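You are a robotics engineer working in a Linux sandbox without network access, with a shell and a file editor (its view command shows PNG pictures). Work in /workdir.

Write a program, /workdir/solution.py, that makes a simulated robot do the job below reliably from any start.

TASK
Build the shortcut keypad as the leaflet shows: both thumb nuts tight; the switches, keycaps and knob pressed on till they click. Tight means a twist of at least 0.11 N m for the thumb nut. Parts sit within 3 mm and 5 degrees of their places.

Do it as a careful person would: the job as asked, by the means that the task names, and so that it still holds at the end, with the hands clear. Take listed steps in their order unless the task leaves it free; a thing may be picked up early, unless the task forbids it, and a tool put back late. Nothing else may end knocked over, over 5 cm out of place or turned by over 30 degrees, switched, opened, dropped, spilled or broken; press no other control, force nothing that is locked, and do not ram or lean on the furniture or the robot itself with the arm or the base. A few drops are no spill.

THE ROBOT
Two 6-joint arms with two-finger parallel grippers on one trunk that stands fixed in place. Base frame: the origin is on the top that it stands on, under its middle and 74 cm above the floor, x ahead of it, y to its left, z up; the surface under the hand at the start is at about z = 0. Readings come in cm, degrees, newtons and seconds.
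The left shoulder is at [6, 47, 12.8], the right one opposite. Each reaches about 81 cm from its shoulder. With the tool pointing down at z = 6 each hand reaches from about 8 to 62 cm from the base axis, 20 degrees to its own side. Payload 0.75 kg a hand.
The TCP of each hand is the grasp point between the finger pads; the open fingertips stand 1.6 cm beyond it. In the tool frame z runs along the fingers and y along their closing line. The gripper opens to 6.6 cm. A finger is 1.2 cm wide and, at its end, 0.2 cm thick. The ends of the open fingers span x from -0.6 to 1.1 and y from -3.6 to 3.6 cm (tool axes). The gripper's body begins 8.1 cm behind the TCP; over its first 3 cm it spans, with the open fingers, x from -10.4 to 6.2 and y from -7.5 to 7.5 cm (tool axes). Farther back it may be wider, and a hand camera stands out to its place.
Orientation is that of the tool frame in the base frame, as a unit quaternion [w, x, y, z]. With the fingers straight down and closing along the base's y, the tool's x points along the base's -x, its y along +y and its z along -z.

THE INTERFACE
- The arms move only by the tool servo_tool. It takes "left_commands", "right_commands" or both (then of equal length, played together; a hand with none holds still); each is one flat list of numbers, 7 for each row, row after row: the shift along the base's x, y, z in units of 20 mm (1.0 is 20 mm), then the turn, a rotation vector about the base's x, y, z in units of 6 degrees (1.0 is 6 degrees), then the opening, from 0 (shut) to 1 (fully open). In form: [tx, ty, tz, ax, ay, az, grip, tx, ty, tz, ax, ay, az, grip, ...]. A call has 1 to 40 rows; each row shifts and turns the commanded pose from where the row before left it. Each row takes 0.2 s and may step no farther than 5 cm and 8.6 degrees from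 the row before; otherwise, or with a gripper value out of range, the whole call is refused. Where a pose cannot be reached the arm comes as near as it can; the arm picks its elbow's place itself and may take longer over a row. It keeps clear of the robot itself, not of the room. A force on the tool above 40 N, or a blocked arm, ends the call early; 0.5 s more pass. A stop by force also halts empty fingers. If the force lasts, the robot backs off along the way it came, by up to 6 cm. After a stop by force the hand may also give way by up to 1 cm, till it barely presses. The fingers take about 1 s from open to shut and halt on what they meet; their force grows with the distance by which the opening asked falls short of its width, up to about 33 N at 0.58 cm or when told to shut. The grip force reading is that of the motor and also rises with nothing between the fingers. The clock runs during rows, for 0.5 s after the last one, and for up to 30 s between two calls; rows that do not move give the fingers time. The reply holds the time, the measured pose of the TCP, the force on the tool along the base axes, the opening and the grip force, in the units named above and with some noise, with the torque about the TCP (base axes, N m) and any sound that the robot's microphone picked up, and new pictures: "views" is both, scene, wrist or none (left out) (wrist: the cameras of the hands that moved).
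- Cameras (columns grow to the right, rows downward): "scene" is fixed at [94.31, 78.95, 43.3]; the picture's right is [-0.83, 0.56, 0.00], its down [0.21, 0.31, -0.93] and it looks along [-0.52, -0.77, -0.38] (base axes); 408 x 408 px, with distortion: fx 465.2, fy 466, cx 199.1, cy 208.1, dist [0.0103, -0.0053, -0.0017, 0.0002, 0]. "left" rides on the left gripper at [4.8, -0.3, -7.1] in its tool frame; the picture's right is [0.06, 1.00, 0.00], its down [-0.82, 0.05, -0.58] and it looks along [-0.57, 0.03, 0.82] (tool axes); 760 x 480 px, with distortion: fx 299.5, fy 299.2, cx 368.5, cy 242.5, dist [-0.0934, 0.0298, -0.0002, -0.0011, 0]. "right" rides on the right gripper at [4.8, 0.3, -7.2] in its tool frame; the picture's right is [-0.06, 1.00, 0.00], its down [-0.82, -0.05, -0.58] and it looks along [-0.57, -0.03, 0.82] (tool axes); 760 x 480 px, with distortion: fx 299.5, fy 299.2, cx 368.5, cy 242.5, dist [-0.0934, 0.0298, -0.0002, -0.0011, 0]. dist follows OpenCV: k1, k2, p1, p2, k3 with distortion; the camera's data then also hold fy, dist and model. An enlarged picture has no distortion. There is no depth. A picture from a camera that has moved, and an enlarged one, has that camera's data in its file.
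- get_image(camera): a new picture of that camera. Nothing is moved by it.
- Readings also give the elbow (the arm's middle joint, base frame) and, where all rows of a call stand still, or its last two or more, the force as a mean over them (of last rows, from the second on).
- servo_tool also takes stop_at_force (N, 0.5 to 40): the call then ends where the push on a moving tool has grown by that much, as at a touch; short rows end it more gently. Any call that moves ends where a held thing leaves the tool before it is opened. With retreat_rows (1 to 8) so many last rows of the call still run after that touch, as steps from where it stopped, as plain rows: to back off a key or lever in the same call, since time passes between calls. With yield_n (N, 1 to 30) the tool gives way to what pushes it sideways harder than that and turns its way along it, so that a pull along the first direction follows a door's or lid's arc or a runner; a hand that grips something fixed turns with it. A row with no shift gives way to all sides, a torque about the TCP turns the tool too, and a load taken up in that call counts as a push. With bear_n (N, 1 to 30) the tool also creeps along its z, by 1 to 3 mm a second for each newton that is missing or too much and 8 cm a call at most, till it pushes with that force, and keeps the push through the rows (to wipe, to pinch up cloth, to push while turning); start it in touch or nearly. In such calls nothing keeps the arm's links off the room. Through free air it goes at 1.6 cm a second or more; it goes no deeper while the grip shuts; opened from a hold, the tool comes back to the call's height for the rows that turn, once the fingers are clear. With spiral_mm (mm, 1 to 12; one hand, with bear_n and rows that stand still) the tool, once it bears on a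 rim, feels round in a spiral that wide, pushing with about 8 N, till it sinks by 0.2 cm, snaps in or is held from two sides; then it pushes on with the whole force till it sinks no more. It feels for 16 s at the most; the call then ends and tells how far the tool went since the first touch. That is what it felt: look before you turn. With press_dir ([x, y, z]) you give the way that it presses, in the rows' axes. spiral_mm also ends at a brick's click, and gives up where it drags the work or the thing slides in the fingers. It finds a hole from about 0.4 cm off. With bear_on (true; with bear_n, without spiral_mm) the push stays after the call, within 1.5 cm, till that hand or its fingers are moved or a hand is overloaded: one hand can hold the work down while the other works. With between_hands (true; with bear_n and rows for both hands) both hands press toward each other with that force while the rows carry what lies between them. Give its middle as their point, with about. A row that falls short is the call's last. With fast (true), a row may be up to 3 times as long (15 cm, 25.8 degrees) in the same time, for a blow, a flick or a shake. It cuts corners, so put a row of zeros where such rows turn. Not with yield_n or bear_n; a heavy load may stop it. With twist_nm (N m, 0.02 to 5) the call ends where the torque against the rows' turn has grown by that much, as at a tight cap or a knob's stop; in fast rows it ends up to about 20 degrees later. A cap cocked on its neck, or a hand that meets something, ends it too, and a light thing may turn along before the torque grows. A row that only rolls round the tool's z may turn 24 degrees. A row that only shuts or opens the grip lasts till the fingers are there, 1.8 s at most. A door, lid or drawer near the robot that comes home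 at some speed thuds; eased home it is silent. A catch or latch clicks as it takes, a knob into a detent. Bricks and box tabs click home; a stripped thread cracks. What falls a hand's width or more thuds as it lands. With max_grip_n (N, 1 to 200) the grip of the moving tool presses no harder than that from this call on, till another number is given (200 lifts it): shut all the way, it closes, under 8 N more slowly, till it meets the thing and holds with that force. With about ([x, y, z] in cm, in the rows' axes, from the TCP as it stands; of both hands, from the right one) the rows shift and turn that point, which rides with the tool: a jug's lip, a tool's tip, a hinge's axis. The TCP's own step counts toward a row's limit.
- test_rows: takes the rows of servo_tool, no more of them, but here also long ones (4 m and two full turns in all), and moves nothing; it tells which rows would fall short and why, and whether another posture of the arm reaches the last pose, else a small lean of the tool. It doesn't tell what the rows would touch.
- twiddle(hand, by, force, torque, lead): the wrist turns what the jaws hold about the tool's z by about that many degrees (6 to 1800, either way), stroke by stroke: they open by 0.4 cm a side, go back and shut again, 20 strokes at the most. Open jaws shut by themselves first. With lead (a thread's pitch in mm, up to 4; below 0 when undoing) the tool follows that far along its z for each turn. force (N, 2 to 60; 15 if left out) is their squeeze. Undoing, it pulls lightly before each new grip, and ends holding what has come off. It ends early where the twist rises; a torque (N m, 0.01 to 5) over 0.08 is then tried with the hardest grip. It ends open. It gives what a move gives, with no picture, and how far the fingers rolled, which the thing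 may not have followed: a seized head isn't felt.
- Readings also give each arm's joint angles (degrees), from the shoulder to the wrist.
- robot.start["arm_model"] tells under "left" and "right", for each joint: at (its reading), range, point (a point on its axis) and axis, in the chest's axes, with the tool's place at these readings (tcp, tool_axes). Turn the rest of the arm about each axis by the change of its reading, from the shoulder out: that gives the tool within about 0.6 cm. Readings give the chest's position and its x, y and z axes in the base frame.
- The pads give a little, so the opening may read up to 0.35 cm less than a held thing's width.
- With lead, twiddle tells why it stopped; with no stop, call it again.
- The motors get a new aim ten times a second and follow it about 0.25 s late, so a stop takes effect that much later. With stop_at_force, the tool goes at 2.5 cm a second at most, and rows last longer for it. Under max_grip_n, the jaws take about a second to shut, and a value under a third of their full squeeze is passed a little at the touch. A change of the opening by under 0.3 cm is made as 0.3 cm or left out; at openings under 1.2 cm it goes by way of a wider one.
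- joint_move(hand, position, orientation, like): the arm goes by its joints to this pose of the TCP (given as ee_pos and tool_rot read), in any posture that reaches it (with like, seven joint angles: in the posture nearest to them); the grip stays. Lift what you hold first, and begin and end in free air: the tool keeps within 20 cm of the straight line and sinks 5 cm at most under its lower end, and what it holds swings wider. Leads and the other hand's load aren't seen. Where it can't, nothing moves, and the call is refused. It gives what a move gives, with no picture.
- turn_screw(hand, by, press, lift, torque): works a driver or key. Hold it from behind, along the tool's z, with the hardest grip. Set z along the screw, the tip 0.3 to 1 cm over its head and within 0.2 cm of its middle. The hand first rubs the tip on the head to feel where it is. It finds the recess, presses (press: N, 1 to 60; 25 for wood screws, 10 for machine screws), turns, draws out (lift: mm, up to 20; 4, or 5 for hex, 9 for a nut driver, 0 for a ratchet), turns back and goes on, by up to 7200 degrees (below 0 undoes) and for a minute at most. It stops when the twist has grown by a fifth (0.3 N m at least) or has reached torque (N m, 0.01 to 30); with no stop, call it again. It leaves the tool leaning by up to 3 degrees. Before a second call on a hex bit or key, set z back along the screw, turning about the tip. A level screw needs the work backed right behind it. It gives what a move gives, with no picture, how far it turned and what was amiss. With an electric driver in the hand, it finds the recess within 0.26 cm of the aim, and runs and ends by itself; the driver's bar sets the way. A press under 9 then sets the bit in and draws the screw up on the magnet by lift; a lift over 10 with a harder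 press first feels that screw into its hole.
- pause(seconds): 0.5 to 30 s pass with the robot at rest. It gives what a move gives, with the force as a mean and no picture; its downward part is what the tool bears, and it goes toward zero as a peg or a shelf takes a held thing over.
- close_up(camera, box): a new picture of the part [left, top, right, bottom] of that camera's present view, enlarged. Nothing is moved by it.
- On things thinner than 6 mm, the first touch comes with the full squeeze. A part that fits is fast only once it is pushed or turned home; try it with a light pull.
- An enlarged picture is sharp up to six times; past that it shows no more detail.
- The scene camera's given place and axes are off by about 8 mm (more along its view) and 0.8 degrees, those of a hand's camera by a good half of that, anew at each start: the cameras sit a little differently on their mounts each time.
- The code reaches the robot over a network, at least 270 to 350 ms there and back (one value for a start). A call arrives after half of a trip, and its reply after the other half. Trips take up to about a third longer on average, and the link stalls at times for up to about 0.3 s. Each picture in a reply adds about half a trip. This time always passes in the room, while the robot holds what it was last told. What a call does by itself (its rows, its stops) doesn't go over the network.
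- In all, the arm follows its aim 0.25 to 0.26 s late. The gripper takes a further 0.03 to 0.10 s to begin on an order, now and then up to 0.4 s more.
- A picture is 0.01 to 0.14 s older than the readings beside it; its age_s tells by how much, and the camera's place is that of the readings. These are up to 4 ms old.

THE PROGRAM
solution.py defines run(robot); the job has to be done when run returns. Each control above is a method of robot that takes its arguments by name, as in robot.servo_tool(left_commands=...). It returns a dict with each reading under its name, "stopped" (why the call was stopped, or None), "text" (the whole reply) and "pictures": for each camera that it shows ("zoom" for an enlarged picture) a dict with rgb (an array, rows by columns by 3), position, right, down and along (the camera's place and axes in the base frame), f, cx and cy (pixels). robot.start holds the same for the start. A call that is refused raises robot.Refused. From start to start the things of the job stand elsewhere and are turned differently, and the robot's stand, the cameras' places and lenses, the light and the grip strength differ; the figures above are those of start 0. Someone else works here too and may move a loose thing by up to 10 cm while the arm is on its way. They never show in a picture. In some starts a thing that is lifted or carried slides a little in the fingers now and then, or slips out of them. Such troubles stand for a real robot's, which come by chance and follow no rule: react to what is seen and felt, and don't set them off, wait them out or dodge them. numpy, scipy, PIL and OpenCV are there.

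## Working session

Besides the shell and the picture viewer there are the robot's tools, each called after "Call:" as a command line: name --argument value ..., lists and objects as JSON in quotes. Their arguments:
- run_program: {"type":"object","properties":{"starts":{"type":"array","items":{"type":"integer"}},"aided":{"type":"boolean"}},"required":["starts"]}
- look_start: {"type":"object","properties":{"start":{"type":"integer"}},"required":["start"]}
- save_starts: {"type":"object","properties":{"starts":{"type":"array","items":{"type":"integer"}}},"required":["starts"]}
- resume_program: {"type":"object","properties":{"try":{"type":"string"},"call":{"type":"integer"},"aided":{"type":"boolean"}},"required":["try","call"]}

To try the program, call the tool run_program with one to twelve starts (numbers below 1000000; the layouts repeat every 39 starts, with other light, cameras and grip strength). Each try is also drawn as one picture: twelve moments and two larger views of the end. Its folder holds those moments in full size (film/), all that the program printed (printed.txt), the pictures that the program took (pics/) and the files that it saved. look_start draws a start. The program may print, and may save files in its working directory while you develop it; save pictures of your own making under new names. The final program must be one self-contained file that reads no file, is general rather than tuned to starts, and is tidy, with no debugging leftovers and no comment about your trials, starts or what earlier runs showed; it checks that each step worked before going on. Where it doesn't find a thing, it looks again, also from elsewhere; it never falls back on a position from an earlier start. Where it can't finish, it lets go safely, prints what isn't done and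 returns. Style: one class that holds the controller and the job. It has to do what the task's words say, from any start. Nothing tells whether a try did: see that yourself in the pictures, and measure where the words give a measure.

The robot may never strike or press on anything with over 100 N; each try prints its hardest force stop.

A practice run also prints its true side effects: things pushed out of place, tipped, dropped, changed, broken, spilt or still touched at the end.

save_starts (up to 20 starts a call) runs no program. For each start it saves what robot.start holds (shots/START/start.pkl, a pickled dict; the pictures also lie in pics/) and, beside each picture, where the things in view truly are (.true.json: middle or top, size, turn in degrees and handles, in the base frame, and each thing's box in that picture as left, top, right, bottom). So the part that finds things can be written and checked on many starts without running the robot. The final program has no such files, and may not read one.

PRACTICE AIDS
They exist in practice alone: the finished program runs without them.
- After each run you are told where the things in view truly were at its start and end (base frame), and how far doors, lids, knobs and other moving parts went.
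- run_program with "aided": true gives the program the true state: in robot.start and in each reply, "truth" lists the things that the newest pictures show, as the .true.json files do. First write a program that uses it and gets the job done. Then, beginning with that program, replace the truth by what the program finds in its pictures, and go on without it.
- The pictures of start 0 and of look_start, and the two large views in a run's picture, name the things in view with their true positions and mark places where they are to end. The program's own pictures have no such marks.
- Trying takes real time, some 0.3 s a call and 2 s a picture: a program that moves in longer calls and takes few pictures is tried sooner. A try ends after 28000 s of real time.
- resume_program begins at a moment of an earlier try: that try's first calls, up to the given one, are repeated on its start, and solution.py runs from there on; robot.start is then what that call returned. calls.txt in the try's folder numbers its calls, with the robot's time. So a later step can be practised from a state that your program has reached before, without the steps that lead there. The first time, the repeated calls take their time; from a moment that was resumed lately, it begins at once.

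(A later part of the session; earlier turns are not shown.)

```bash
cd /workdir; cat src/e_control.py
```

```text
# ---------------------------------------------------------------- the controller and the job

PLAY = np.radians([0.17, 0.95, 0.35, 0.17, 0.2, 0.17])
SCATTER = np.r_[[0.04] * 3, np.radians([0.2] * 3)]
SETBACKS = (LookupError, RuntimeError)
LAYING, KEYING = 0, 3  # stages of the work; the two between them are the nuts
LONG_TILTS, SMALL_TILTS = (15, 25), (0, 12, 25)
SWINGS = {0: np.arange(32, -39, -10), 180: np.arange(-38, 33, 10)}  # by the hand's facing: the tilts that turn a part back
CARRY_HEIGHT, LOOKOUT_HEIGHT = 6.0, 15.0
THREAD_START, NUT_PITCH, FREE_RUN = 2.93, 0.1, 1850
SEAT_TWIST, SNUG_TWIST = 0.13, 0.23  # N m as read, with the wrist's own friction
PROBES = [(0, 0), *circle(0.26, 0, sides=6)[[0, 3, 1, 4, 2, 5], :2], *circle(0.5, 0, sides=8)[[0, 3, 6, 1, 4, 7, 2, 5], :2]]
NUDGES = np.vstack([np.outer((KEY_PITCH, -KEY_PITCH), np.eye(6)[0]),
                    np.random.default_rng(0).normal(size=(22, 6)) * (0.5, 0.3, 0.5, 0.03, 0.04, 0.02)])


def part_spec(title, width, pinch, seat, hover, probe=None, blocked=None, top=None, rest=TRAY_FLOOR, period=90, long=False, rests=()):
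    """How a part is handled.

    The fingers close on width, with their tips at pinch over its underside. Its underside waits at hover over the
    bench, is lowered to probe, stays above blocked if it has missed, and ends at seat. A part that clicks is
    pressed at top. It lies at rest on its tray, and looks the same again when turned by period (0 if round).
    A small part that has fallen may lie tipped by one of the angles in rests.
    """
    return Record(**locals())


PARTS = dict(
    case=part_spec('case', 5.38, 0.7, 0, 0, rest=0, period=360, long=True),
    weight=part_spec('brass weight', 1.6, 0.45, 0.42, 1.3, period=180, long=True),
    board=part_spec('board', 4.26, -0.5, 1.6, 3.6, 2.55, 2.88, rest=1.32, period=360, long=True),
    plate=part_spec('switch plate', 5.39, -0.4, 1.8, 3.6, 2.55, 2.88, rest=1.2, period=360, long=True),
    nut=part_spec('thumb nut', 2.44, 0.42, PLATE_TOP, 3.6, 2.6, 3.08, period=0, rests=(90, 180)),
    switch=part_spec('key switch', 1.56, 0.55, 1.82, 2.65, 1.8, 2.23, top=1.5, rests=(85, 135)),
    knob=part_spec('knob', 2.38, 0.35, 2.6, 3.8, 3.0, 3.28, top=1.7, period=0, rests=(90, 180)),
    **{colour: part_spec(f'{colour} keycap', 1.77, 0.25, 2.98, 3.7, 2.85, 3.23, top=1.17, rests=(90, 113, 180)) for colour in KEYS})
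TIPPED = {(name, angle): Record(**{**vars(part), 'period': part.period if angle == 180 else 360})
          for name, part in PARTS.items() for angle in part.rests}
PARTS.update(TIPPED)
SHAPES.update({(name, angle): tipped(SHAPES[name], angle) for name, angle in TIPPED})
STEPS = [('weight', 0, 0), ('board', 0, 0), ('plate', 0, 0), *(('nut', x, y) for x, y in STUDS),
         *(('switch', x, 0) for x in KEYS.values()), *((colour, x, 0) for colour, x in KEYS.items()), ('knob', DIAL, 0)]


def alone(name):
    return [(SHAPES[name], np.eye(4))]


def ways_to_lie(name, place, step):
    """(name, place) for a small part upright and tipped, turned in steps of so many degrees."""
    keys = [name, *((name, angle) for angle in PARTS[name].rests)]
    return [(key, place @ flat(yaw=yaw)) for key in keys for yaw in range(0, PARTS[key].period or 1, step)]


def is_part(view, name, found):
    """Whether a fit shows this part and no shadow. A switch and a nut are both dark, but only the switch has a red middle."""
    if found.share < 0.6 or found.count < (45 if PARTS[name].long else 10):
        return False
    samples = found.samples
    inside, outside = (painted(view, samples, (samples.at + gap * samples.normal)[:, None]) for gap in (-2.5, 3))
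    kind = name[0] if name in TIPPED else name
    if kind in ('switch', 'nut'):
        red = lookup(paint_map(view, 'red'), project(view, carry(found.pose, oblong(0.4, 0.4, 1.3)))[None]).mean() > 0.3
        return np.median((inside - outside)[~samples.crease]) > 0.5 and (kind == 'switch' if red else name != 'switch')
    return name == 'plate' or inside.mean() > 0.55


def shows_case(found):
    return found.count > 25 and found.share > (0.45 if found.count > 70 else 0.55)


class KeypadBuilder:
    def __init__(self, robot):
        self.robot, self.reply = robot, robot.start
        self.arms = {name: self.new_arm(name) for name in ('left', 'right')}
        self.left, self.right = self.arms.values()
        self.leaflet = flat(34, 21, 0, 90)  # a cautious stand-in till the leaflet has been seen
        self.case, self.case_lost, self.stage = None, False, None
        self.stray, self.stray_seen, self.clicked = None, False, False
        self.mounted, self.started, self.probes, self.shunned = [], {}, None, []
        self.upset, self.vacant, self.mirages = set(), [], []

    # ------------------------------------------------------------ readings

    def new_arm(self, name):
        shoulder = np.add(self.reply['chest position'], self.reply['arm_model'][name]['point'][1])
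        arm = Record(name=name, shoulder=shoulder, side=np.sign(shoulder[1]), grip=1.0, twist=np.zeros(3), lift=0.0,
                     seen_from=None, load=None, tray=None, parked=False,
                     play=np.r_[PLAY, np.zeros(6)], doubt=np.diag(np.r_[PLAY / 3, np.radians([0.1] * 6), [0] * 6] ** 2))
        self.forget_aim(arm, 0.2)
        view = view_of(self.reply['pictures'][name])
        arm.camera = Record(lens=view.lens, dist=view.dist, size=view.size)
        arm.eye = self.find_fingers(view, inv(view.pose) @ self.read(arm), self.opening(arm))
        return arm

    def call(self, control, **arguments):
        try:
            reply = getattr(self.robot, control)(**arguments)
        except self.robot.Refused as refusal:
            for arm in self.arms.values():
                self.forget_aim(arm)
            raise RuntimeError(f'a call was refused ({refusal})') from refusal
        self.clicked |= any(sound in str(reply.get('heard')) for sound in ('snap', 'click'))
        self.reply = {**self.reply, **reply}
        return self.reply

    def read(self, arm):
        w, x, y, z = self.reply[arm.name + '_tool_rot']
        return pose(self.reply[arm.name + '_ee_pos'], Rotation.from_quat([x, y, z, w]).as_matrix())

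    def opening(self, arm):
        return self.reply[arm.name + '_opening']

    @staticmethod
    def heading(arm, frame):
        x, y, _ = frame[:3, 3] - arm.shoulder
        return np.degrees(np.arctan2(y, x))

    def corrected(self, arm, frame, sense=1):
        """Where the tool truly is at a reading (or, with sense -1, what is read at a true pose)."""
        twist = flat(yaw=self.heading(arm, frame))[:3, :3] @ arm.twist
        return pose(frame[:3, 3] + sense * arm.lift * UP, turn(sense * twist) @ frame[:3, :3])

    def tool(self, arm):
        return self.corrected(arm, self.read(arm))

    # ------------------------------------------------------------ moving

    def forget_aim(self, arm, shift=0.6):
        """The commanded pose is only known to lie near the reading; the next moves tell where."""
        arm.aim = self.read(arm)
        arm.doubt[12:], arm.doubt[:, 12:] = 0, 0
        arm.doubt[12:, 12:] = np.diag(np.r_[[shift] * 3, np.radians([1.0] * 3)] ** 2)

    def waypoints(self, arm, start, goal, pace):
        """Poses along the straight line, easing in and out, rolling the way that the wrist allows."""
        ends = []
        for frame in (start, goal):
            tilt = righting(-frame[:3, 2])
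            heading = self.heading(arm, frame)
            ends.append(np.r_[frame[:3, 3], tilt, heading + wrap(yaw_of(turn(tilt) @ frame[:3, :3] @ DOWN) - heading)])
        change = ends[1] - ends[0]
        angle = np.hypot(np.degrees(norm(change[3:6])), change[6])
        count = int(max(norm(change[:3]) / pace, angle / 7, 2 * norm(change[:3]) ** 0.5 - 1.5)) + 1
        speed = np.minimum(np.minimum(np.arange(1, count + 3), np.arange(count + 2, 0, -1)) ** 1.5, 4)
        states = ends[0] + (np.cumsum(speed) / speed.sum())[:, None] * change
        return [pose(state[:3], turn(-state[3:6]) @ facing(state[6])) for state in states]

    def send(self, arm, aims):
        """Plays a list of commanded poses, splitting steps that are too long."""
        rows = []
        for aim in aims:
            shift, twist = aim[:3, 3] - arm.aim[:3, 3], np.degrees(turn_of(aim[:3, :3] @ arm.aim[:3, :3].T))
            count = int(max(norm(shift) / 4.9, norm(twist) / 8.5)) + 1
            rows += [[*(shift / 2 / count), *(twist / 6 / count), arm.grip]] * count
            arm.aim = aim
        for first in range(0, len(rows), 40):
            if self.play_rows(arm, rows[first:first + 40]):
                self.forget_aim(arm)
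                raise RuntimeError(f"the {arm.name} hand was stopped ({self.reply['stopped']})")
            if arm.load and not self.is_holding(arm):
                self.forget_aim(arm)
                raise RuntimeError(f'the {PARTS[arm.load.name].title} slipped out of the fingers')

    def play_rows(self, arm, rows, **options):
        arm.parked = False
        return self.call('servo_tool', **{arm.name + '_commands': np.ravel(rows).tolist()}, **options)['stopped']

    def is_holding(self, arm):
        return abs(self.opening(arm) - PARTS[arm.load.name].width + 0.1) < 0.42

    def move(self, arm, *goals, pace=2.5, touching=False):
        """Moves the tool through these true poses, leading each joint by the play that its friction causes."""
        start = self.read(arm)
        first = joints = joints_for(arm.shoulder, start)
        sense, aims = np.zeros(6), []
        for goal in goals:
            goal = self.corrected(arm, goal, -1)
            for waypoint in self.waypoints(arm, start, goal, pace):
                wanted = joints_for(arm.shoulder, waypoint)
                sense = np.where(np.abs(wanted - joints) > 2e-5, np.sign(wanted - joints), sense)
                joints = wanted
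                aims.append(chain(arm.shoulder, joints + sense * arm.play[:6] - arm.play[6:])[0])
            start = goal
        eased = aims[-1] if touching else chain(arm.shoulder, joints - arm.play[6:])[0]
        self.send(arm, aims + aims[-1:] * 2 + [eased])
        miss = between(start, self.read(arm))
        if touching:
            return
        if norm(miss[:3]) > 3 or norm(miss[3:]) > 0.12:
            self.forget_aim(arm)
        else:
            self.learn_play(arm, first, sense, aims[-1])

    def travel(self, arm, goal, height):
        """Moves to a pose, crossing with the fingertips at least so high."""
        start = self.tool(arm)
        ends = [raised(frame, max(height - carry(frame, UP * FINGERTIP)[2], 0)) for frame in (start, goal)]
        if norm((goal - start)[:2, 3]) < 1 and norm(between(start, goal)[3:]) < 0.1:
            ends = []
        self.move(arm, *(frame for frame, end in zip(ends, (start, goal)) if frame[2, 3] > end[2, 3] + 0.3), goal)

    def roll(self, arm, angle, step, lead=0.0, **options):
        """Turns the tool about its own axis, clockwise from above, sinking by lead for each turn. Gives the angle made."""
        count, axis, wrist = int(np.ceil(abs(angle) / step)), arm.aim[:3, 2], arm.name + '_joint angles'
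        before = self.reply[wrist][-1]
        row = [*(axis * lead * angle / 720 / count), *(axis * angle / 6 / count), arm.grip]
        stopped = self.play_rows(arm, [row] * count, **options)
        made = arm.side * (before - self.reply[wrist][-1])
        arm.aim = arm.aim @ flat(0, 0, lead * angle / 360, angle)
        if stopped:
            self.forget_aim(arm, 0.3)
        return made

    def learn_play(self, arm, before, sense, aim):
        """A Kalman filter on each joint's play and droop, and on the error of the commanded pose as reckoned."""
        tool = self.read(arm)
        joints = joints_for(arm.shoulder, tool)
        travel = np.degrees(norm((joints - before)[1:5]))
        drift = np.radians([0.003, 0.015, 0.008, 0.003, 0.003, 0.003, 0.008, 0.025, 0.02, 0.02, 0.02, 0.015])
        arm.doubt[:12, :12] += np.diag(drift ** 2) * (1 + travel)
        per_pose = inv(chain(arm.shoulder, joints)[1])
        moved = (sense != 0) & ((np.abs(joints - before) > np.radians(0.08)) | (PLAY < np.radians(0.25)))
        slopes = np.c_[-np.diag(sense), np.eye(6), per_pose[:, :3], per_pose[:, 3:] @ tool[:3, :3]][moved]
        surprise = (joints - joints_for(arm.shoulder, aim))[moved] - slopes[:, :12] @ arm.play
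        noise = (per_pose * SCATTER ** 2 @ per_pose.T + np.eye(6) * np.radians(0.07) ** 2)[np.ix_(moved, moved)]
        gain = arm.doubt @ slopes.T @ inv(slopes @ arm.doubt @ slopes.T + noise)
        change = gain @ surprise
        arm.doubt -= gain @ slopes @ arm.doubt
        arm.play += change[:12]
        arm.play[:6] = np.clip(arm.play[:6], PLAY / 3, PLAY * 2)
        arm.aim = pose(arm.aim[:3, 3] + change[12:15], arm.aim[:3, :3] @ turn(change[15:]))

    def settle(self, arm, goal, tolerance=0.1, tries=6, span=1.0, height=0.15):
        """Moves till the readings put the tool, and what reaches span from it, at the goal.

        The arm scatters by about half a millimetre, so a fine tolerance is met by trying again, ever more leniently.
        """
        for attempt in range(tries + 1):
            tool = self.tool(arm)
            miss = goal[:3, :3].T @ (carry(tool, UP * FINGERTIP) - carry(goal, UP * FINGERTIP))
            twist = turn_of(tool[:3, :3] @ goal[:3, :3].T)
            shift = goal[:3, :3] @ miss
            worst = max(np.hypot(norm(shift[:2]), 1.5 * span * twist[2]) / tolerance, abs(shift[2]) / height, norm(twist) / 0.02)
            if worst < 1 + (attempt / tries) ** 2:
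                return True
            if attempt < tries:
                kept = twist * (1, 1, 0) * min(1, 0.007 / (norm(twist[:2]) + 1e-9)) * (norm(shift) < 1.5)
                self.move(arm, pose(goal[:3, 3], turn(kept) @ goal[:3, :3]), pace=1.5)
        return False

    def set_opening(self, arm, width):
        arm.grip = float(np.clip(width / FULL_OPENING, 0, 1))
        self.send(arm, [arm.aim] * 2)

    def park(self, arm):
        if not arm.parked:
            self.travel(arm, pinching((42, 36 * arm.side, LOOKOUT_HEIGHT), 0), LOOKOUT_HEIGHT - 2)
            arm.parked = True

    def make_way_for(self, arm):
        self.park(self.left if arm is self.right else self.right)

    def spare(self, arm, tools):
        return leeway(arm.shoulder, self.leaflet, tools)

    # ------------------------------------------------------------ seeing

    @staticmethod
    def find_fingers(view, guess, opening):
        """The tool's pose in its camera's frame, from the fingers' outlines."""
        spread, fingers, fits = np.array([0.5, 0.5, 0.7, 0.4, 0.4, 0.4]), jaws(np.eye(4), opening), []
        for farther in np.arange(-3, 4) * 0.06:
            start = pose(guess[:3, 3] * (1 + farther), guess[:3, :3])
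            rough = fit(view, fingers, start, spread, search=36, reaches=(16, 12, 8, 5), prior=guess)
            fits.append(fit(view, fingers, rough.pose, spread, reaches=(5, 3, 2), prior=guess))
        return max(fits, key=lambda found: found.share).pose

    def look(self, arm, around=None, width=None):
        """A picture from a hand's camera, enlarged to a field so many cm wide around a point if one is given."""
        if around is None:
            view = view_of(self.call('get_image', camera=arm.name)['pictures'][arm.name])
        else:
            whole, size = arm.camera, arm.camera.size
            point = carry(arm.eye @ inv(self.tool(arm)), [around])
            half = size / 2 * np.clip(width * whole.lens[0, 0] / point[0, 2] / size[0], 0.2, 0.9)
            middle = np.clip(project(whole, point)[0], half, size - half)
            box = [int(value) for value in (*(middle - half), *(middle + half))]
            view = view_of(self.call('close_up', camera=arm.name, box=box)['pictures']['zoom'])
        view.arm, view.reading = arm, self.read(arm)
        view.blockers = jaws(arm.eye, self.opening(arm))
        view.pose = self.corrected(arm, view.reading) @ inv(arm.eye)
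        return view

    def level(self, view, group, guess, slack=1.0, others=()):
        """Fits a large thing that lies flat, and corrects the hand's tilt and height by it."""
        arm = view.arm
        doubt = 3.0
        if arm.seen_from is not None:
            change = between(arm.seen_from, view.reading)
            tilted = np.degrees(norm(arm.seen_from[:3, 2] - view.reading[:3, 2]))
            doubt = min(doubt, 0.3 + 0.03 * norm(change[:3]) + 0.05 * tilted + 0.3 * abs(change[5]))
        found = self.locate(view, group, guess, np.array([slack, slack, 0.25 * doubt, doubt, doubt, 4 * slack]), others, 24)
        found.levelled = found.share > 0.55 and found.count > 40
        if found.levelled:
            tool = self.corrected(arm, view.reading)
            twist = turn(righting(found.place[:3, 2])) @ tool[:3, :3] @ view.reading[:3, :3].T
            arm.twist = flat(yaw=-self.heading(arm, tool))[:3, :3] @ turn_of(twist)
            arm.lift += guess[2, 3] - (self.corrected(arm, view.reading) @ inv(arm.eye) @ found.pose)[2, 3]
            arm.seen_from = view.reading
            view.pose = self.corrected(arm, view.reading) @ inv(arm.eye)
            found.place = view.pose @ found.pose
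        return found

    @staticmethod
    def locate(view, group, guess, spread, others=(), restarts=0):
        """Fits a group near its guessed place in the room, starting anew nearby while much of it is unconfirmed."""
        to_camera = inv(view.pose)
        start = to_camera @ guess
        search = np.clip(2 * max(spread[:3]) * view.lens[0, 0] / norm(start[:3, 3]), 6, 120)
        reaches = [reach for reach in (30, 20, 12, 8) if reach < 0.7 * search] + [5, 3, 2.5, 2]
        others = view.blockers + [(shape, to_camera @ place) for shape, place in others]
        found = fit(view, group, start, np.array(spread), others, search, reaches)
        for nudge in NUDGES[:restarts]:
            if 0.3 < found.share < 0.92:
                wider = np.maximum(spread, (1, 1, 0.5, 2, 2, 4))
                other = fit(view, group, stepped(found.pose, nudge), wider, others, 0, (8, 5, 3, 2.5, 2), start)
                found = other if other.count > 1.04 * found.count and other.share > found.share else found
        found.place = view.pose @ found.pose
        return found
```

```bash
cd /workdir; sed -n 1,420p src/f_job.py
```

```text
    # ------------------------------------------------------------ finding things

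    def body(self):
        """The case with the long part that lies uppermost in it, covered here and there by the small parts."""
        layers = [(SHAPES[name] if name in ('board', 'plate') else hiding(SHAPES[name]), flat(x, y, PARTS[name].seat))
                  for name, x, y in self.mounted]
        return alone('case') + layers[:3][-1:] + layers[3:]

    def placed(self, group):
        return [(shape, self.case @ at) for shape, at in group]

    def fittings(self):
        """The small parts that are mounted, as they stand in the room."""
        return self.placed(self.body()[2:])

    def lookouts(self, arm, target, yaw):
        """Up to four poses from which a hand's camera sees all round a point, the first looking toward about yaw."""
        poses = []
        for aside in (0, -35, 35, -70, 70, -110, 110, -145, 145, 180):
            options = [pinching(carry(flat(*target[:2], 0, yaw + aside), (-back, 0, LOOKOUT_HEIGHT)), yaw + aside, tilt)
                       for back, tilt in ((3, 20), (8, 20), (8, 0), (13, 0), (19, 0), (25, 0))]
            poses += [option for option in options if self.spare(arm, option) > 1.5][:1]
        return poses[:4]

    def best_match(self, view, group, spots, spread):
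        """Of some scanned spots, the place where the picture confirms most of a large thing, or None."""
        fits = [self.locate(view, group, spot, spread, restarts=10) for spot in spots[:5]]
        found = max(fits, key=lambda found: found.share ** 2 * found.count, default=None)
        sure = found and found.count > 60 and found.share > (0.6 if found.count > 180 else 0.72) and max(found.doubt[:2]) < 0.5
        return levelled(found.place, 0) if sure else None

    def spot_large(self, view, group, near, radius):
        """Scans a picture for a large thing on the bench and levels the hand by it. Gives its place, or None."""
        spots = scan(view, group, near[:3, 3], radius, np.arange(-60, 61, 6) + yaw_of(near), 1.0)
        spots = [spot for spot in spots if off_leaflet(self.leaflet, spot[:3, 3]) > 0 or self.left.tray is None]
        place = self.best_match(view, group, spots, (1.5, 1.5, 0.7, 3, 3, 6))
        if place is not None:
            found = self.level(view, group, place, 1.5)
            return levelled(found.place, 0) if found.levelled else None
        return None

    def find_large(self, arm, title, group, near, yaw):
        self.make_way_for(arm)
        arm.grip = 1.0
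        for lookout in self.lookouts(arm, near[:3, 3], yaw):
            self.travel(arm, lookout, LOOKOUT_HEIGHT)
            place = self.spot_large(self.look(arm), group, near, 22)
            if place is not None:
                return place
        raise LookupError(f'the {title} is nowhere to be seen')

    def find_case(self):
        arm = min(self.arms.values(), key=lambda arm: norm(arm.shoulder - self.case[:3, 3]))
        self.case = self.find_large(arm, 'case', self.body(), self.case, -70 * arm.side)
        self.case_lost = False

    def find_leaflet(self):
        for x, y in ((36, 17), (36, 27), (33, 20)):
            self.travel(self.left, pinching((x, y, LOOKOUT_HEIGHT + 2), 0, 28), LOOKOUT_HEIGHT)
            view = self.look(self.left)
            self.level(view, alone('tray'), self.left.tray)
            spots = scan(view, alone('leaflet'), (x - 6, y, 0), 16, np.arange(60, 121, 5), 1.0)
            place = self.best_match(view, alone('leaflet'), spots, (1, 1, 0.1, 0.7, 0.7, 3))
            if place is not None:
                return place
        raise LookupError('the leaflet is nowhere to be seen')

    def square_up(self, arm):
        """Corrects a hand's heading by how far its tray seems to shift when the hand moves."""
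        start = self.tool(arm)
        self.move(arm, pose(flat(yaw=self.heading(arm, start))[:3, 0] * -14) @ start)
        found = self.level(self.look(arm), alone('tray'), arm.tray, 1.0)
        way, slip = (self.tool(arm) - start)[:3, 3], (found.place - arm.tray)[:3, 3]
        angle = np.cross(way, slip)[2] / (way @ way)
        if found.levelled and abs(angle) < 0.15 and abs(way @ slip) < 0.06 * (way @ way):
            arm.twist[2] += angle
            arm.tray = levelled(self.tool(arm) @ inv(arm.eye) @ found.pose, 0)

    def survey(self):
        """Finds the trays, the leaflet and the case: roughly with the fixed camera, then well with the hands."""
        scene = view_of(self.robot.start['pictures']['scene'])

        def roughly(name, y):
            spots = scan(scene, alone(name), (48, y, 0), 24, np.arange(42, 139, 6), 1.0)
            return spots[0] if spots else flat(48, y, 0, 90)

        self.case = roughly('case', 0)
        for arm in (self.right, self.left):
            arm.tray = self.find_large(arm, 'tray', alone('tray'), roughly('tray', 28 * arm.side), 90 * arm.side)
            self.square_up(arm)
        self.leaflet = self.find_leaflet()
        self.find_case()

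    def is_on_case(self, point):
        return (np.abs(carry(inv(self.case), point)[:2]) < (10.2, 2.7)).all()

    def rest_height(self, name, point):
        """How high a loose part's underside lies at a point: on a tray, on the case or on the bench."""
        if self.is_on_case(point):
            return PLATE_TOP if len(self.mounted) >= 3 else PARTS[name].seat
        return PARTS[name].rest if any(off_tray(arm.tray, point) < 0 for arm in self.arms.values()) else 0.0

    def spot_part(self, view, name, near, radius):
        """Scans a picture for a loose part. Of several alike, gives the nearest to the point scanned about."""
        part, places, reference = PARTS[name], [], yaw_of(view.arm.tray)
        yaws = reference + (np.arange(-60, 61, 5) if part.long else (-30, 0, 30) if part.period else np.zeros(1))
        hidden = self.placed(self.body()) if near[2] < 1.5 and not part.long else self.fittings()
        taken = self.mirages + [self.case @ flat(x, y) for other, x, y in self.mounted if other == name]
        for spot in scan(view, alone(name), near, radius, yaws, 0.6 if part.long else 0.35):
            for key, guess in ways_to_lie(name, spot, 60) if name in self.upset else [(name, spot)]:
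                spread = (0.6, 0.6, 0.3, 1, 1, 3 if part.long else 15 if PARTS[key].period else 0.01)
                found = self.locate(view, alone(key), guess, spread, hidden)
                if is_part(view, key, found) and off_leaflet(self.leaflet, found.place[:3, 3]) > 1:
                    height = self.rest_height(name, found.place[:3, 3])
                    eye, seen = view.pose[:3, 3], found.place[:3, 3]
                    yaw = reference + wrap(yaw_of(found.place) - reference, part.period or 1e-9)
                    place = flat(*(eye + (seen - eye) * (height - eye[2]) / (seen - eye)[2]), yaw)
                    rank = norm(place[:2, 3] - near[:2]) // 2.5 * 100 * (name in ('switch', 'nut')) - found.share * found.count
                    if all(norm((other - place)[:2, 3]) > 1.6 for other in taken):
                        places.append((rank, place))
        return min(places, key=lambda option: option[0])[1] if places else None

    def find_part(self, arm, name):
        """Looks for a loose part where the last one was lost, if one was, on and about the hand's tray, and about the case."""
        self.make_way_for(arm)
        if self.stray_seen:
            self.stray_seen = False
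            return self.stray
        arm.grip, stray, self.stray = 1.0, self.stray, None
        for near in (stray, arm.tray, self.case)[stray is None:]:
            on_tray = near is arm.tray
            for lookout in self.lookouts(arm, near[:3, 3], 90 * arm.side)[:3 + on_tray]:
                self.travel(arm, lookout, LOOKOUT_HEIGHT - 4)
                view = self.look(arm)
                if on_tray:
                    found = self.level(view, alone('tray'), arm.tray, 1.5)
                    place = levelled(found.place, 0) if found.levelled else self.spot_large(view, alone('tray'), arm.tray, 14)
                    near = arm.tray = arm.tray if place is None else place
                for height in [PARTS[name].rest] if on_tray else (0.2, self.rest_height(name, self.case[:3, 3])):
                    place = self.spot_part(view, name, np.r_[near[:2, 3], height], 22 if height < 1.5 or on_tray else 15)
                    if place is not None:
                        return place
        raise LookupError(f'no loose {PARTS[name].title} is to be seen')

    def level_beside(self, view, name, place):
        """Levels a hand by the tray or the case, whichever is seen near a loose part."""
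        choices = [(alone('tray'), view.arm.tray), (self.body(), self.case)]
        for group, guess in choices[::-1] if self.is_on_case(place[:3, 3]) else choices:
            if self.level(view, group, guess, 1.0, [(SHAPES[name], place)]).levelled:
                return

    def study(self, arm, name, place, expected):
        """Looks closely at a part that may have tipped over. Gives the name for the way that it lies, and its place."""
        place, grasp = self.choose_grasp(arm, name, place, [])
        self.travel(arm, raised(place, 4) @ grasp, CARRY_HEIGHT)
        view = self.look(arm)
        self.level_beside(view, name, place)
        spot, options = self.spot_part(view, name, place[:3, 3], 2.5), []
        view = self.look(arm, carry(place if spot is None else spot, UP * 0.7), 7.5)
        for key, guess in ways_to_lie(name, spot, 30) if spot is not None else ():
            found = self.locate(view, alone(key), guess, (0.3, 0.3, 0.3, 3, 3, 15 if PARTS[key].period else 0.01), self.fittings())
            if found.share > 0.65:
                options.append((found.share + 0.03 * (key == name) + 0.01 * found.place[:3, 0] @ expected, key, found.place))
        if not options:
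            self.mirages.append(place)
            raise LookupError(f'what looked like the {PARTS[name].title} is something else')
        _, key, place = max(options, key=lambda option: option[0])
        return key, levelled(place, place[2, 3])

    def inspect(self, arm, name, place, slack, view=None):
        """Measures a part near its expected place, with an enlarged picture if it is small."""
        part, view = PARTS[name], view or self.look(arm)
        swing = 0.01 if not part.period else 3 if part.long else 6
        found = self.locate(view, alone(name), place, (slack, slack, 0.3, 1, 1, swing), self.fittings())
        if not part.long and found.share > 0.5:
            view = self.look(arm, found.place[:3, 3], 7.5)
            found = self.locate(view, alone(name), found.place, (0.1, 0.1, 0.3, 0.7, 0.7, swing / 2), self.fittings())
        if found.share < 0.5:
            raise LookupError(f'the {part.title} is not where it was expected')
        return found.place

    def refit_load(self, view, slack):
        """Finds the held part between the fingers, where it may have slid or swung."""
        arm, load = view.arm, view.arm.load
        part = PARTS[load.name]
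        spread = np.array([slack, 0.05, slack, 1, 12 * slack, 1 if part.period else 0.01])
        guess = arm.eye @ load.at
        search = 2 * slack * view.lens[0, 0] / norm(guess[:3, 3])
        found = fit(view, alone(load.name), guess, spread, view.blockers, search)
        if not part.long:
            unmoved = fit(view, alone(load.name), guess, spread * (0.3, 0.5, 0.1, 0.3, 0.1, 0.7), view.blockers, 0.3 * search)
            found = found if found.count > 1.12 * unmoved.count else unmoved
        if found.share > 0.45:
            load.at = inv(arm.eye) @ found.pose
        return found.share > 0.45

    def check_load(self, view, slack):
        if not (self.refit_load(view, slack) or self.refit_load(view, 0.7)):
            raise RuntimeError(f'the {PARTS[view.arm.load.name].title} sits askew in the fingers')

    def check_load_closely(self, arm):
        self.check_load(self.look(arm, carry(self.tool(arm) @ arm.load.at, UP * 0.7), 7.5), 0.3)

    def sight(self, arm, slack, extra=()):
        """Measures the case, and the held part above it."""
        if arm.load and not PARTS[arm.load.name].period:
            self.check_load_closely(arm)
        view = self.look(arm)
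        if arm.load:
            if PARTS[arm.load.name].period:
                self.check_load(view, 0.15)
            view.blockers.append((SHAPES[arm.load.name], arm.eye @ arm.load.at))
        for allowed in (slack, 2.0):
            found = self.level(view, self.body() + list(extra), self.case, allowed)
            if shows_case(found):
                self.case = levelled(found.place, 0)
                return view
        self.case_lost = True
        raise LookupError('the case is not where it was expected')

    # ------------------------------------------------------------ bringing the case within reach

    def best_tilt(self, arm, places, points, yaw, tilts):
        """The most that an arm has to spare at all of some points on the case, with any one of some tilts."""
        return np.max([np.min([self.spare(arm, places @ pinching(point, yaw, tilt)) for point in points], 0).clip(None, 3.5)
                       - 0.03 * (tilt - tilts[0]) for tilt in tilts], 0)

    def spare_round(self, arm, places, stud, yaws):
        """What an upright hand has to spare over a stud while it faces each of these ways."""
        spots = np.broadcast_to(np.eye(4), places.shape).copy()
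        spots[..., :3, 3] = (places @ flat(*stud, 2.8))[..., :3, 3]
        return np.array([self.spare(arm, spots @ pinching((0, 0, 0), yaw, 0, ROLL_AXIS)) for yaw in yaws])

    def nut_options(self, places, stud):
        """(spare, the hand that turns the nut, x): with an x, the left hand passes the nut on by way of the plate there."""
        def placing(arm, point, tilt):
            return self.spare(arm, places @ pinching((*point, PLATE_TOP + 2), 0, tilt)) + 0.5

        strokes = {name: minimum_filter1d(self.spare_round(arm, places, stud, range(0, 360, 30)), 6, axis=0, mode='wrap').max(0)
                   for name, arm in self.arms.items()}
        direct = placing(self.left, stud, SMALL_TILTS[-1])
        options = [(np.minimum(strokes[name], direct).clip(None, 3.5) - 0.1 * (arm is self.right), arm, None)
                   for name, arm in self.arms.items()]
        for x in (3.0, 0.6, -1.8, -4.2):
            passed = [placing(self.left, (x, 0), SMALL_TILTS[-1]), placing(self.right, (x, 0), 0), placing(self.right, stud, 0)]
            options.append((np.min([strokes['right'], *passed], 0).clip(None, 3.5) - 0.5, self.right, x))
        return options

    def comfort(self, places, stage):
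        """What the arms have to spare for a stage of the work, with the case at these places."""
        if stage == LAYING:
            return self.best_tilt(self.right, places, ((0, 0, 1), (0, -4, 5), (0, 4, 5)), 180, LONG_TILTS)
        if stage < KEYING:
            return np.max([option[0] for option in self.nut_options(places, STUDS[stage - 1])], 0)
        points = ((KEYS['red'], 0, 2.5), (KEYS['red'] - 1, 0, CARRY_HEIGHT), (DIAL, 0, 3))
        return np.minimum(self.best_tilt(self.left, places, points, 0, SMALL_TILTS[:2]),
                          self.best_tilt(self.left, places, points, 0, SMALL_TILTS[2:]))

    def gaps(self, places):
        """How far the case stays from the leaflet and the end of the work area, and from the trays."""
        rim = spread_out(places, CASE_RIM)
        bounds = np.minimum(off_leaflet(self.leaflet, rim), self.left.tray[1, 3] + 11 - rim[..., 1])
        return bounds.min(-1), np.min([off_tray(arm.tray, rim).min(-1) for arm in self.arms.values()], 0)

    def case_grips(self, stage):
        """(arm, x, grasp) for the ways to hold the case. Once it is screwed together the left hand may lift it by its middle."""
        holds = [(arm, x, tilt) for arm in self.arms.values() for x, tilt in ((2.5, 18), (4.5, 18), (6.5, 20), (8, 25))]
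        holds += [(self.left, 0, 20)] * (stage == KEYING)
        return [(arm, x, pinching((arm.side * x, 0, PARTS['case'].pinch), 90 - 90 * arm.side, tilt)) for arm, x, tilt in holds]

    def route(self, stage, least):
        """The first leg of the way to where the case suits a stage best, or None if it gains too little comfort there.

        A leg is an arm, its grasp, the places that the case passes, and how high it is held.
        """
        places, holds = bench_grid(self.leaflet), self.case_grips(stage)
        bounds, trays = self.gaps(places)
        apart = norm(places[..., :2, 3] - self.case[:2, 3], axis=-1) + 10 * norm(places[..., :2, 0] - self.case[:2, 0], axis=-1)
        start = np.unravel_index(apart.argmin(), apart.shape)
        aloft, reach = trays < min(0.7, trays[start]), np.full((len(holds), *apart.shape), -np.inf)
        for layer, (arm, x, grasp) in zip(reach, holds):
            free = (bounds >= min(0.7, bounds[start])) & (~aloft | (x == 0))
            layer[free] = self.spare(arm, places[free] @ grasp)
        skew, gap = np.abs(BENCH_TURNS).clip(None, 45), np.minimum(bounds, trays)
        cramp = sum(np.clip(2.5 - room, 0, 2.5) ** 2 for room in (bounds, trays, reach)) - 0.3 * trays.clip(None, 0)
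        barred = np.where(reach > -0.5, 0, np.inf)
        fees = barred + 60 * np.maximum(1.2 - reach, 0) + np.reshape([25 + x for _, x, _ in holds], (-1, 1, 1, 1))
        costs = travel_costs(barred + 1 + skew / 15 + cramp, fees, start)
        cells = np.argwhere(np.isfinite(costs.min(0)) & (gap > 1) & (apart > apart[start]))
        price = (costs.min(0) + 40 * np.maximum(2 - gap, 0) ** 2 + skew)[tuple(cells.T)]
        for later in range(stage, KEYING + 1):
            lack = np.maximum(3 - self.comfort(places[tuple(cells.T)], later), 0)
            price += 100 * lack ** 2 if later == stage else np.minimum(12 * lack ** 2, 40)
            order = np.argsort(price)[:2000]
            cells, price = cells[order], price[order]
        if not len(cells) or self.comfort(places[tuple(cells[0])], stage) < least:
            return None
        hold, way = first_leg(costs, fees, start, tuple(cells[0]))
        arm, _, grasp = holds[hold]
        return arm, grasp, places[way], 3.5 if aloft[way].any() else 0.3

    def bring_case(self, stage):
        """Moves the case till the arms can do this stage of the work on it with ease."""
        enough = 0.5 if stage == self.stage else 2.2
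        for _ in range(5):
            now = self.comfort(self.case, stage)
            leg = self.route(stage, now + 0.7) if now < enough else None
            if leg is None:
                break
            self.shift_case(*leg)
        if self.comfort(self.case, stage) < -0.5:
            raise RuntimeError('there is no room to work on the case')
        self.stage = stage

    def shift_case(self, arm, grasp, way, height):
        """Slides or carries the case along a way."""
        self.make_way_for(arm)
        arm.grip, expected = 1.0, self.case
        for above in (8, 4):
            self.travel(arm, raised(self.case, above) @ grasp, 8)
            self.sight(arm, 1.0)
        if norm(between(expected, self.case)[:3]) > 2.5:
            return
        self.settle(arm, raised(self.case, 2.2) @ grasp, 0.2, height=0.4)
        self.settle(arm, self.case @ grasp, 0.2, 3, height=0.25)
        self.clasp(arm, 'case', self.case)
        self.settle(arm, raised(self.case, height) @ inv(arm.load.at), 0.4, 3, height=0.5)
        for last in way[::-1][:-1:3][::-1]:
            self.move(arm, raised(last, height) @ inv(arm.load.at), pace=1.5)
            self.case = levelled(self.tool(arm) @ arm.load.at, 0)
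        self.settle(arm, raised(last, 0.2) @ inv(arm.load.at), 0.3, 2, height=0.5)
        self.move(arm, raised(last, -0.1) @ inv(arm.load.at), pace=1, touching=True)
        self.case = levelled(self.tool(arm) @ arm.load.at, 0)
        self.release(arm, 6)
        self.sight(arm, 1.0)

    # ------------------------------------------------------------ taking and leaving parts

    def finger_room(self, tool, width):
        """How far the opened fingertips stay from the trays' rims, and from the case or from what stands on it."""
        tips = carry(tool, [(x, side * (width / 2 + 0.8), FINGERTIP) for x in (-0.15, 0.8) for side in (-1, 1)])
        gaps = [np.abs(off_tray(arm.tray, tips) + 0.3).min() - 0.4 for arm in self.arms.values()]
        local = carry(inv(self.case), tips)
        if local[:, 2].min() < PLATE_TOP:
            return min(*gaps, (np.abs(local[:, :2]) - (10.2, 2.7)).max(1).min() - 0.7)
        standing = [*STUDS, (DIAL, 0), *((x, y) for _, x, y in self.mounted[3:])]
        others = [spot for spot in standing if norm(local.mean(0)[:2] - spot) > 1]
        return norm(local[:, None, :2] - others, axis=2).min() - 1.2

    def choose_grasp(self, arm, name, place, seats):
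        """A part's place, turned as its symmetry allows, and the tool's pose in it that suits that place and its seats."""
        part, options = PARTS[name], []
        ways = [(180, tilt) for tilt in LONG_TILTS] if part.long else [(0, tilt) for tilt in SMALL_TILTS] + [(180, 0)]
        for (yaw, tilt), angle in product(ways, range(0, 360, 360 if part.long else part.period or 30)):
            turned = place @ flat(yaw=angle)
            dip = 0 if part.long else 0.4 * np.sin(np.radians(tilt))
            grasp = pinching(UP * max(part.pinch + dip, 0.2 - place[2, 3]), yaw, tilt)
            spare = min(self.spare(arm, frame @ grasp) for frame in (turned, raised(turned, 5), *seats))
            outward = arm.side * (carry(turned @ grasp, (-10.4, 0, -8.1))[1] - arm.tray[1, 3]) - 13
            merit = min(spare, 3) + 4 * min(spare, 0) - 0.03 * tilt - 0.1 * (yaw > 0) - 0.6 * (angle > 0) - 0.1 * max(outward, 0)
            if not part.long:
                merit += 6 * min(self.finger_room(turned @ grasp, part.width) - 0.3, 0)
                merit -= 4 * sum(abs(wrap(yaw_of(turned) - blocked, 180)) < 20 for blocked in self.shunned)
            options.append((merit, turned, grasp))
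        return max(options, key=lambda option: option[0])[1:]

    def clasp(self, arm, name, place):
        self.set_opening(arm, 0)
        arm.load = Record(name=name, at=inv(self.tool(arm)) @ place, source=place)
        if not self.is_holding(arm):
            raise RuntimeError(f'the fingers missed the {PARTS[name].title}')

    def release(self, arm, rise):
        """Opens the fingers a little wider than what they hold and lifts them clear."""
        load, arm.load = arm.load, None
        self.set_opening(arm, PARTS[load.name].width + 1.2)
        self.move(arm, raised(self.tool(arm), rise))

    def pick(self, arm, name, place, grasp):
        """Closes in on a part, measuring it on the way down, takes it and lifts it."""
        part, rest, self.stray = PARTS[name], place[2, 3], place
        arm.grip = min((part.width + 1.3) / FULL_OPENING, 1)
        for height, slack in ((5, 0.8), (2, 0.4)):
            self.travel(arm, raised(place, height) @ grasp, CARRY_HEIGHT)
            view = self.look(arm)
            if name in ('board', 'plate'):
                self.level(view, alone(name), place, slack)
            elif height > 2 or self.is_on_case(place[:3, 3]):
                self.level_beside(view, name, place)
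            seen = self.inspect(arm, name, place, slack, view)
            place = levelled(seen, rest if part.long else seen[2, 3])
        if part.long:
            self.settle(arm, raised(place, 1.4) @ grasp, 0.15, 3, height=0.3)
        self.move(arm, place @ grasp, pace=1.5, touching=True)
        if (self.tool(arm) - place @ grasp)[2, 3] > 0.55:
            self.shunned.append(yaw_of(place))
            raise RuntimeError(f'the fingers do not get down beside the {part.title}')
        self.settle(arm, place @ grasp, 0.12, 5, height=0.1)
        self.clasp(arm, name, place)
        arm.load.at[1, 3] = 0
        self.move(arm, raised(place, 4.5) @ grasp)
        if part.long:
            self.check_load(self.look(arm), 0.2)
        else:
            self.check_load_closely(arm)

    def set_down(self, arm, place):
        """Stands the held part on a level spot and lets go of it."""
        self.travel(arm, raised(place, 0.7) @ inv(arm.load.at), CARRY_HEIGHT + 0.5)
        self.settle(arm, raised(place, 0.5) @ inv(arm.load.at), 0.15, 3, height=0.2)
        self.move(arm, raised(place, -0.15) @ inv(arm.load.at), pace=1, touching=True)
        self.release(arm, 4)

    def strain(self, arm, tool):
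        """By how much a steeply leaning hand lacks reach, or room beside the case and within the work area."""
        floor, wrist = carry(tool, HAND_FLOOR), np.degrees(joints_for(arm.shoulder, tool)[4:])
        off_case = (np.abs(carry(inv(self.case), floor)) - (10.2, 2.7, 4.3)).max(1).min()
        inside = np.maximum(self.left.tray[1, 3] + 13 - floor[:, 1], floor[:, 2] - 9).min()
        return max(1.2 - min(self.spare(arm, tool), *((122, ROLL_LIMIT) - np.abs(wrist)) / 3, off_case, inside), 0)
```

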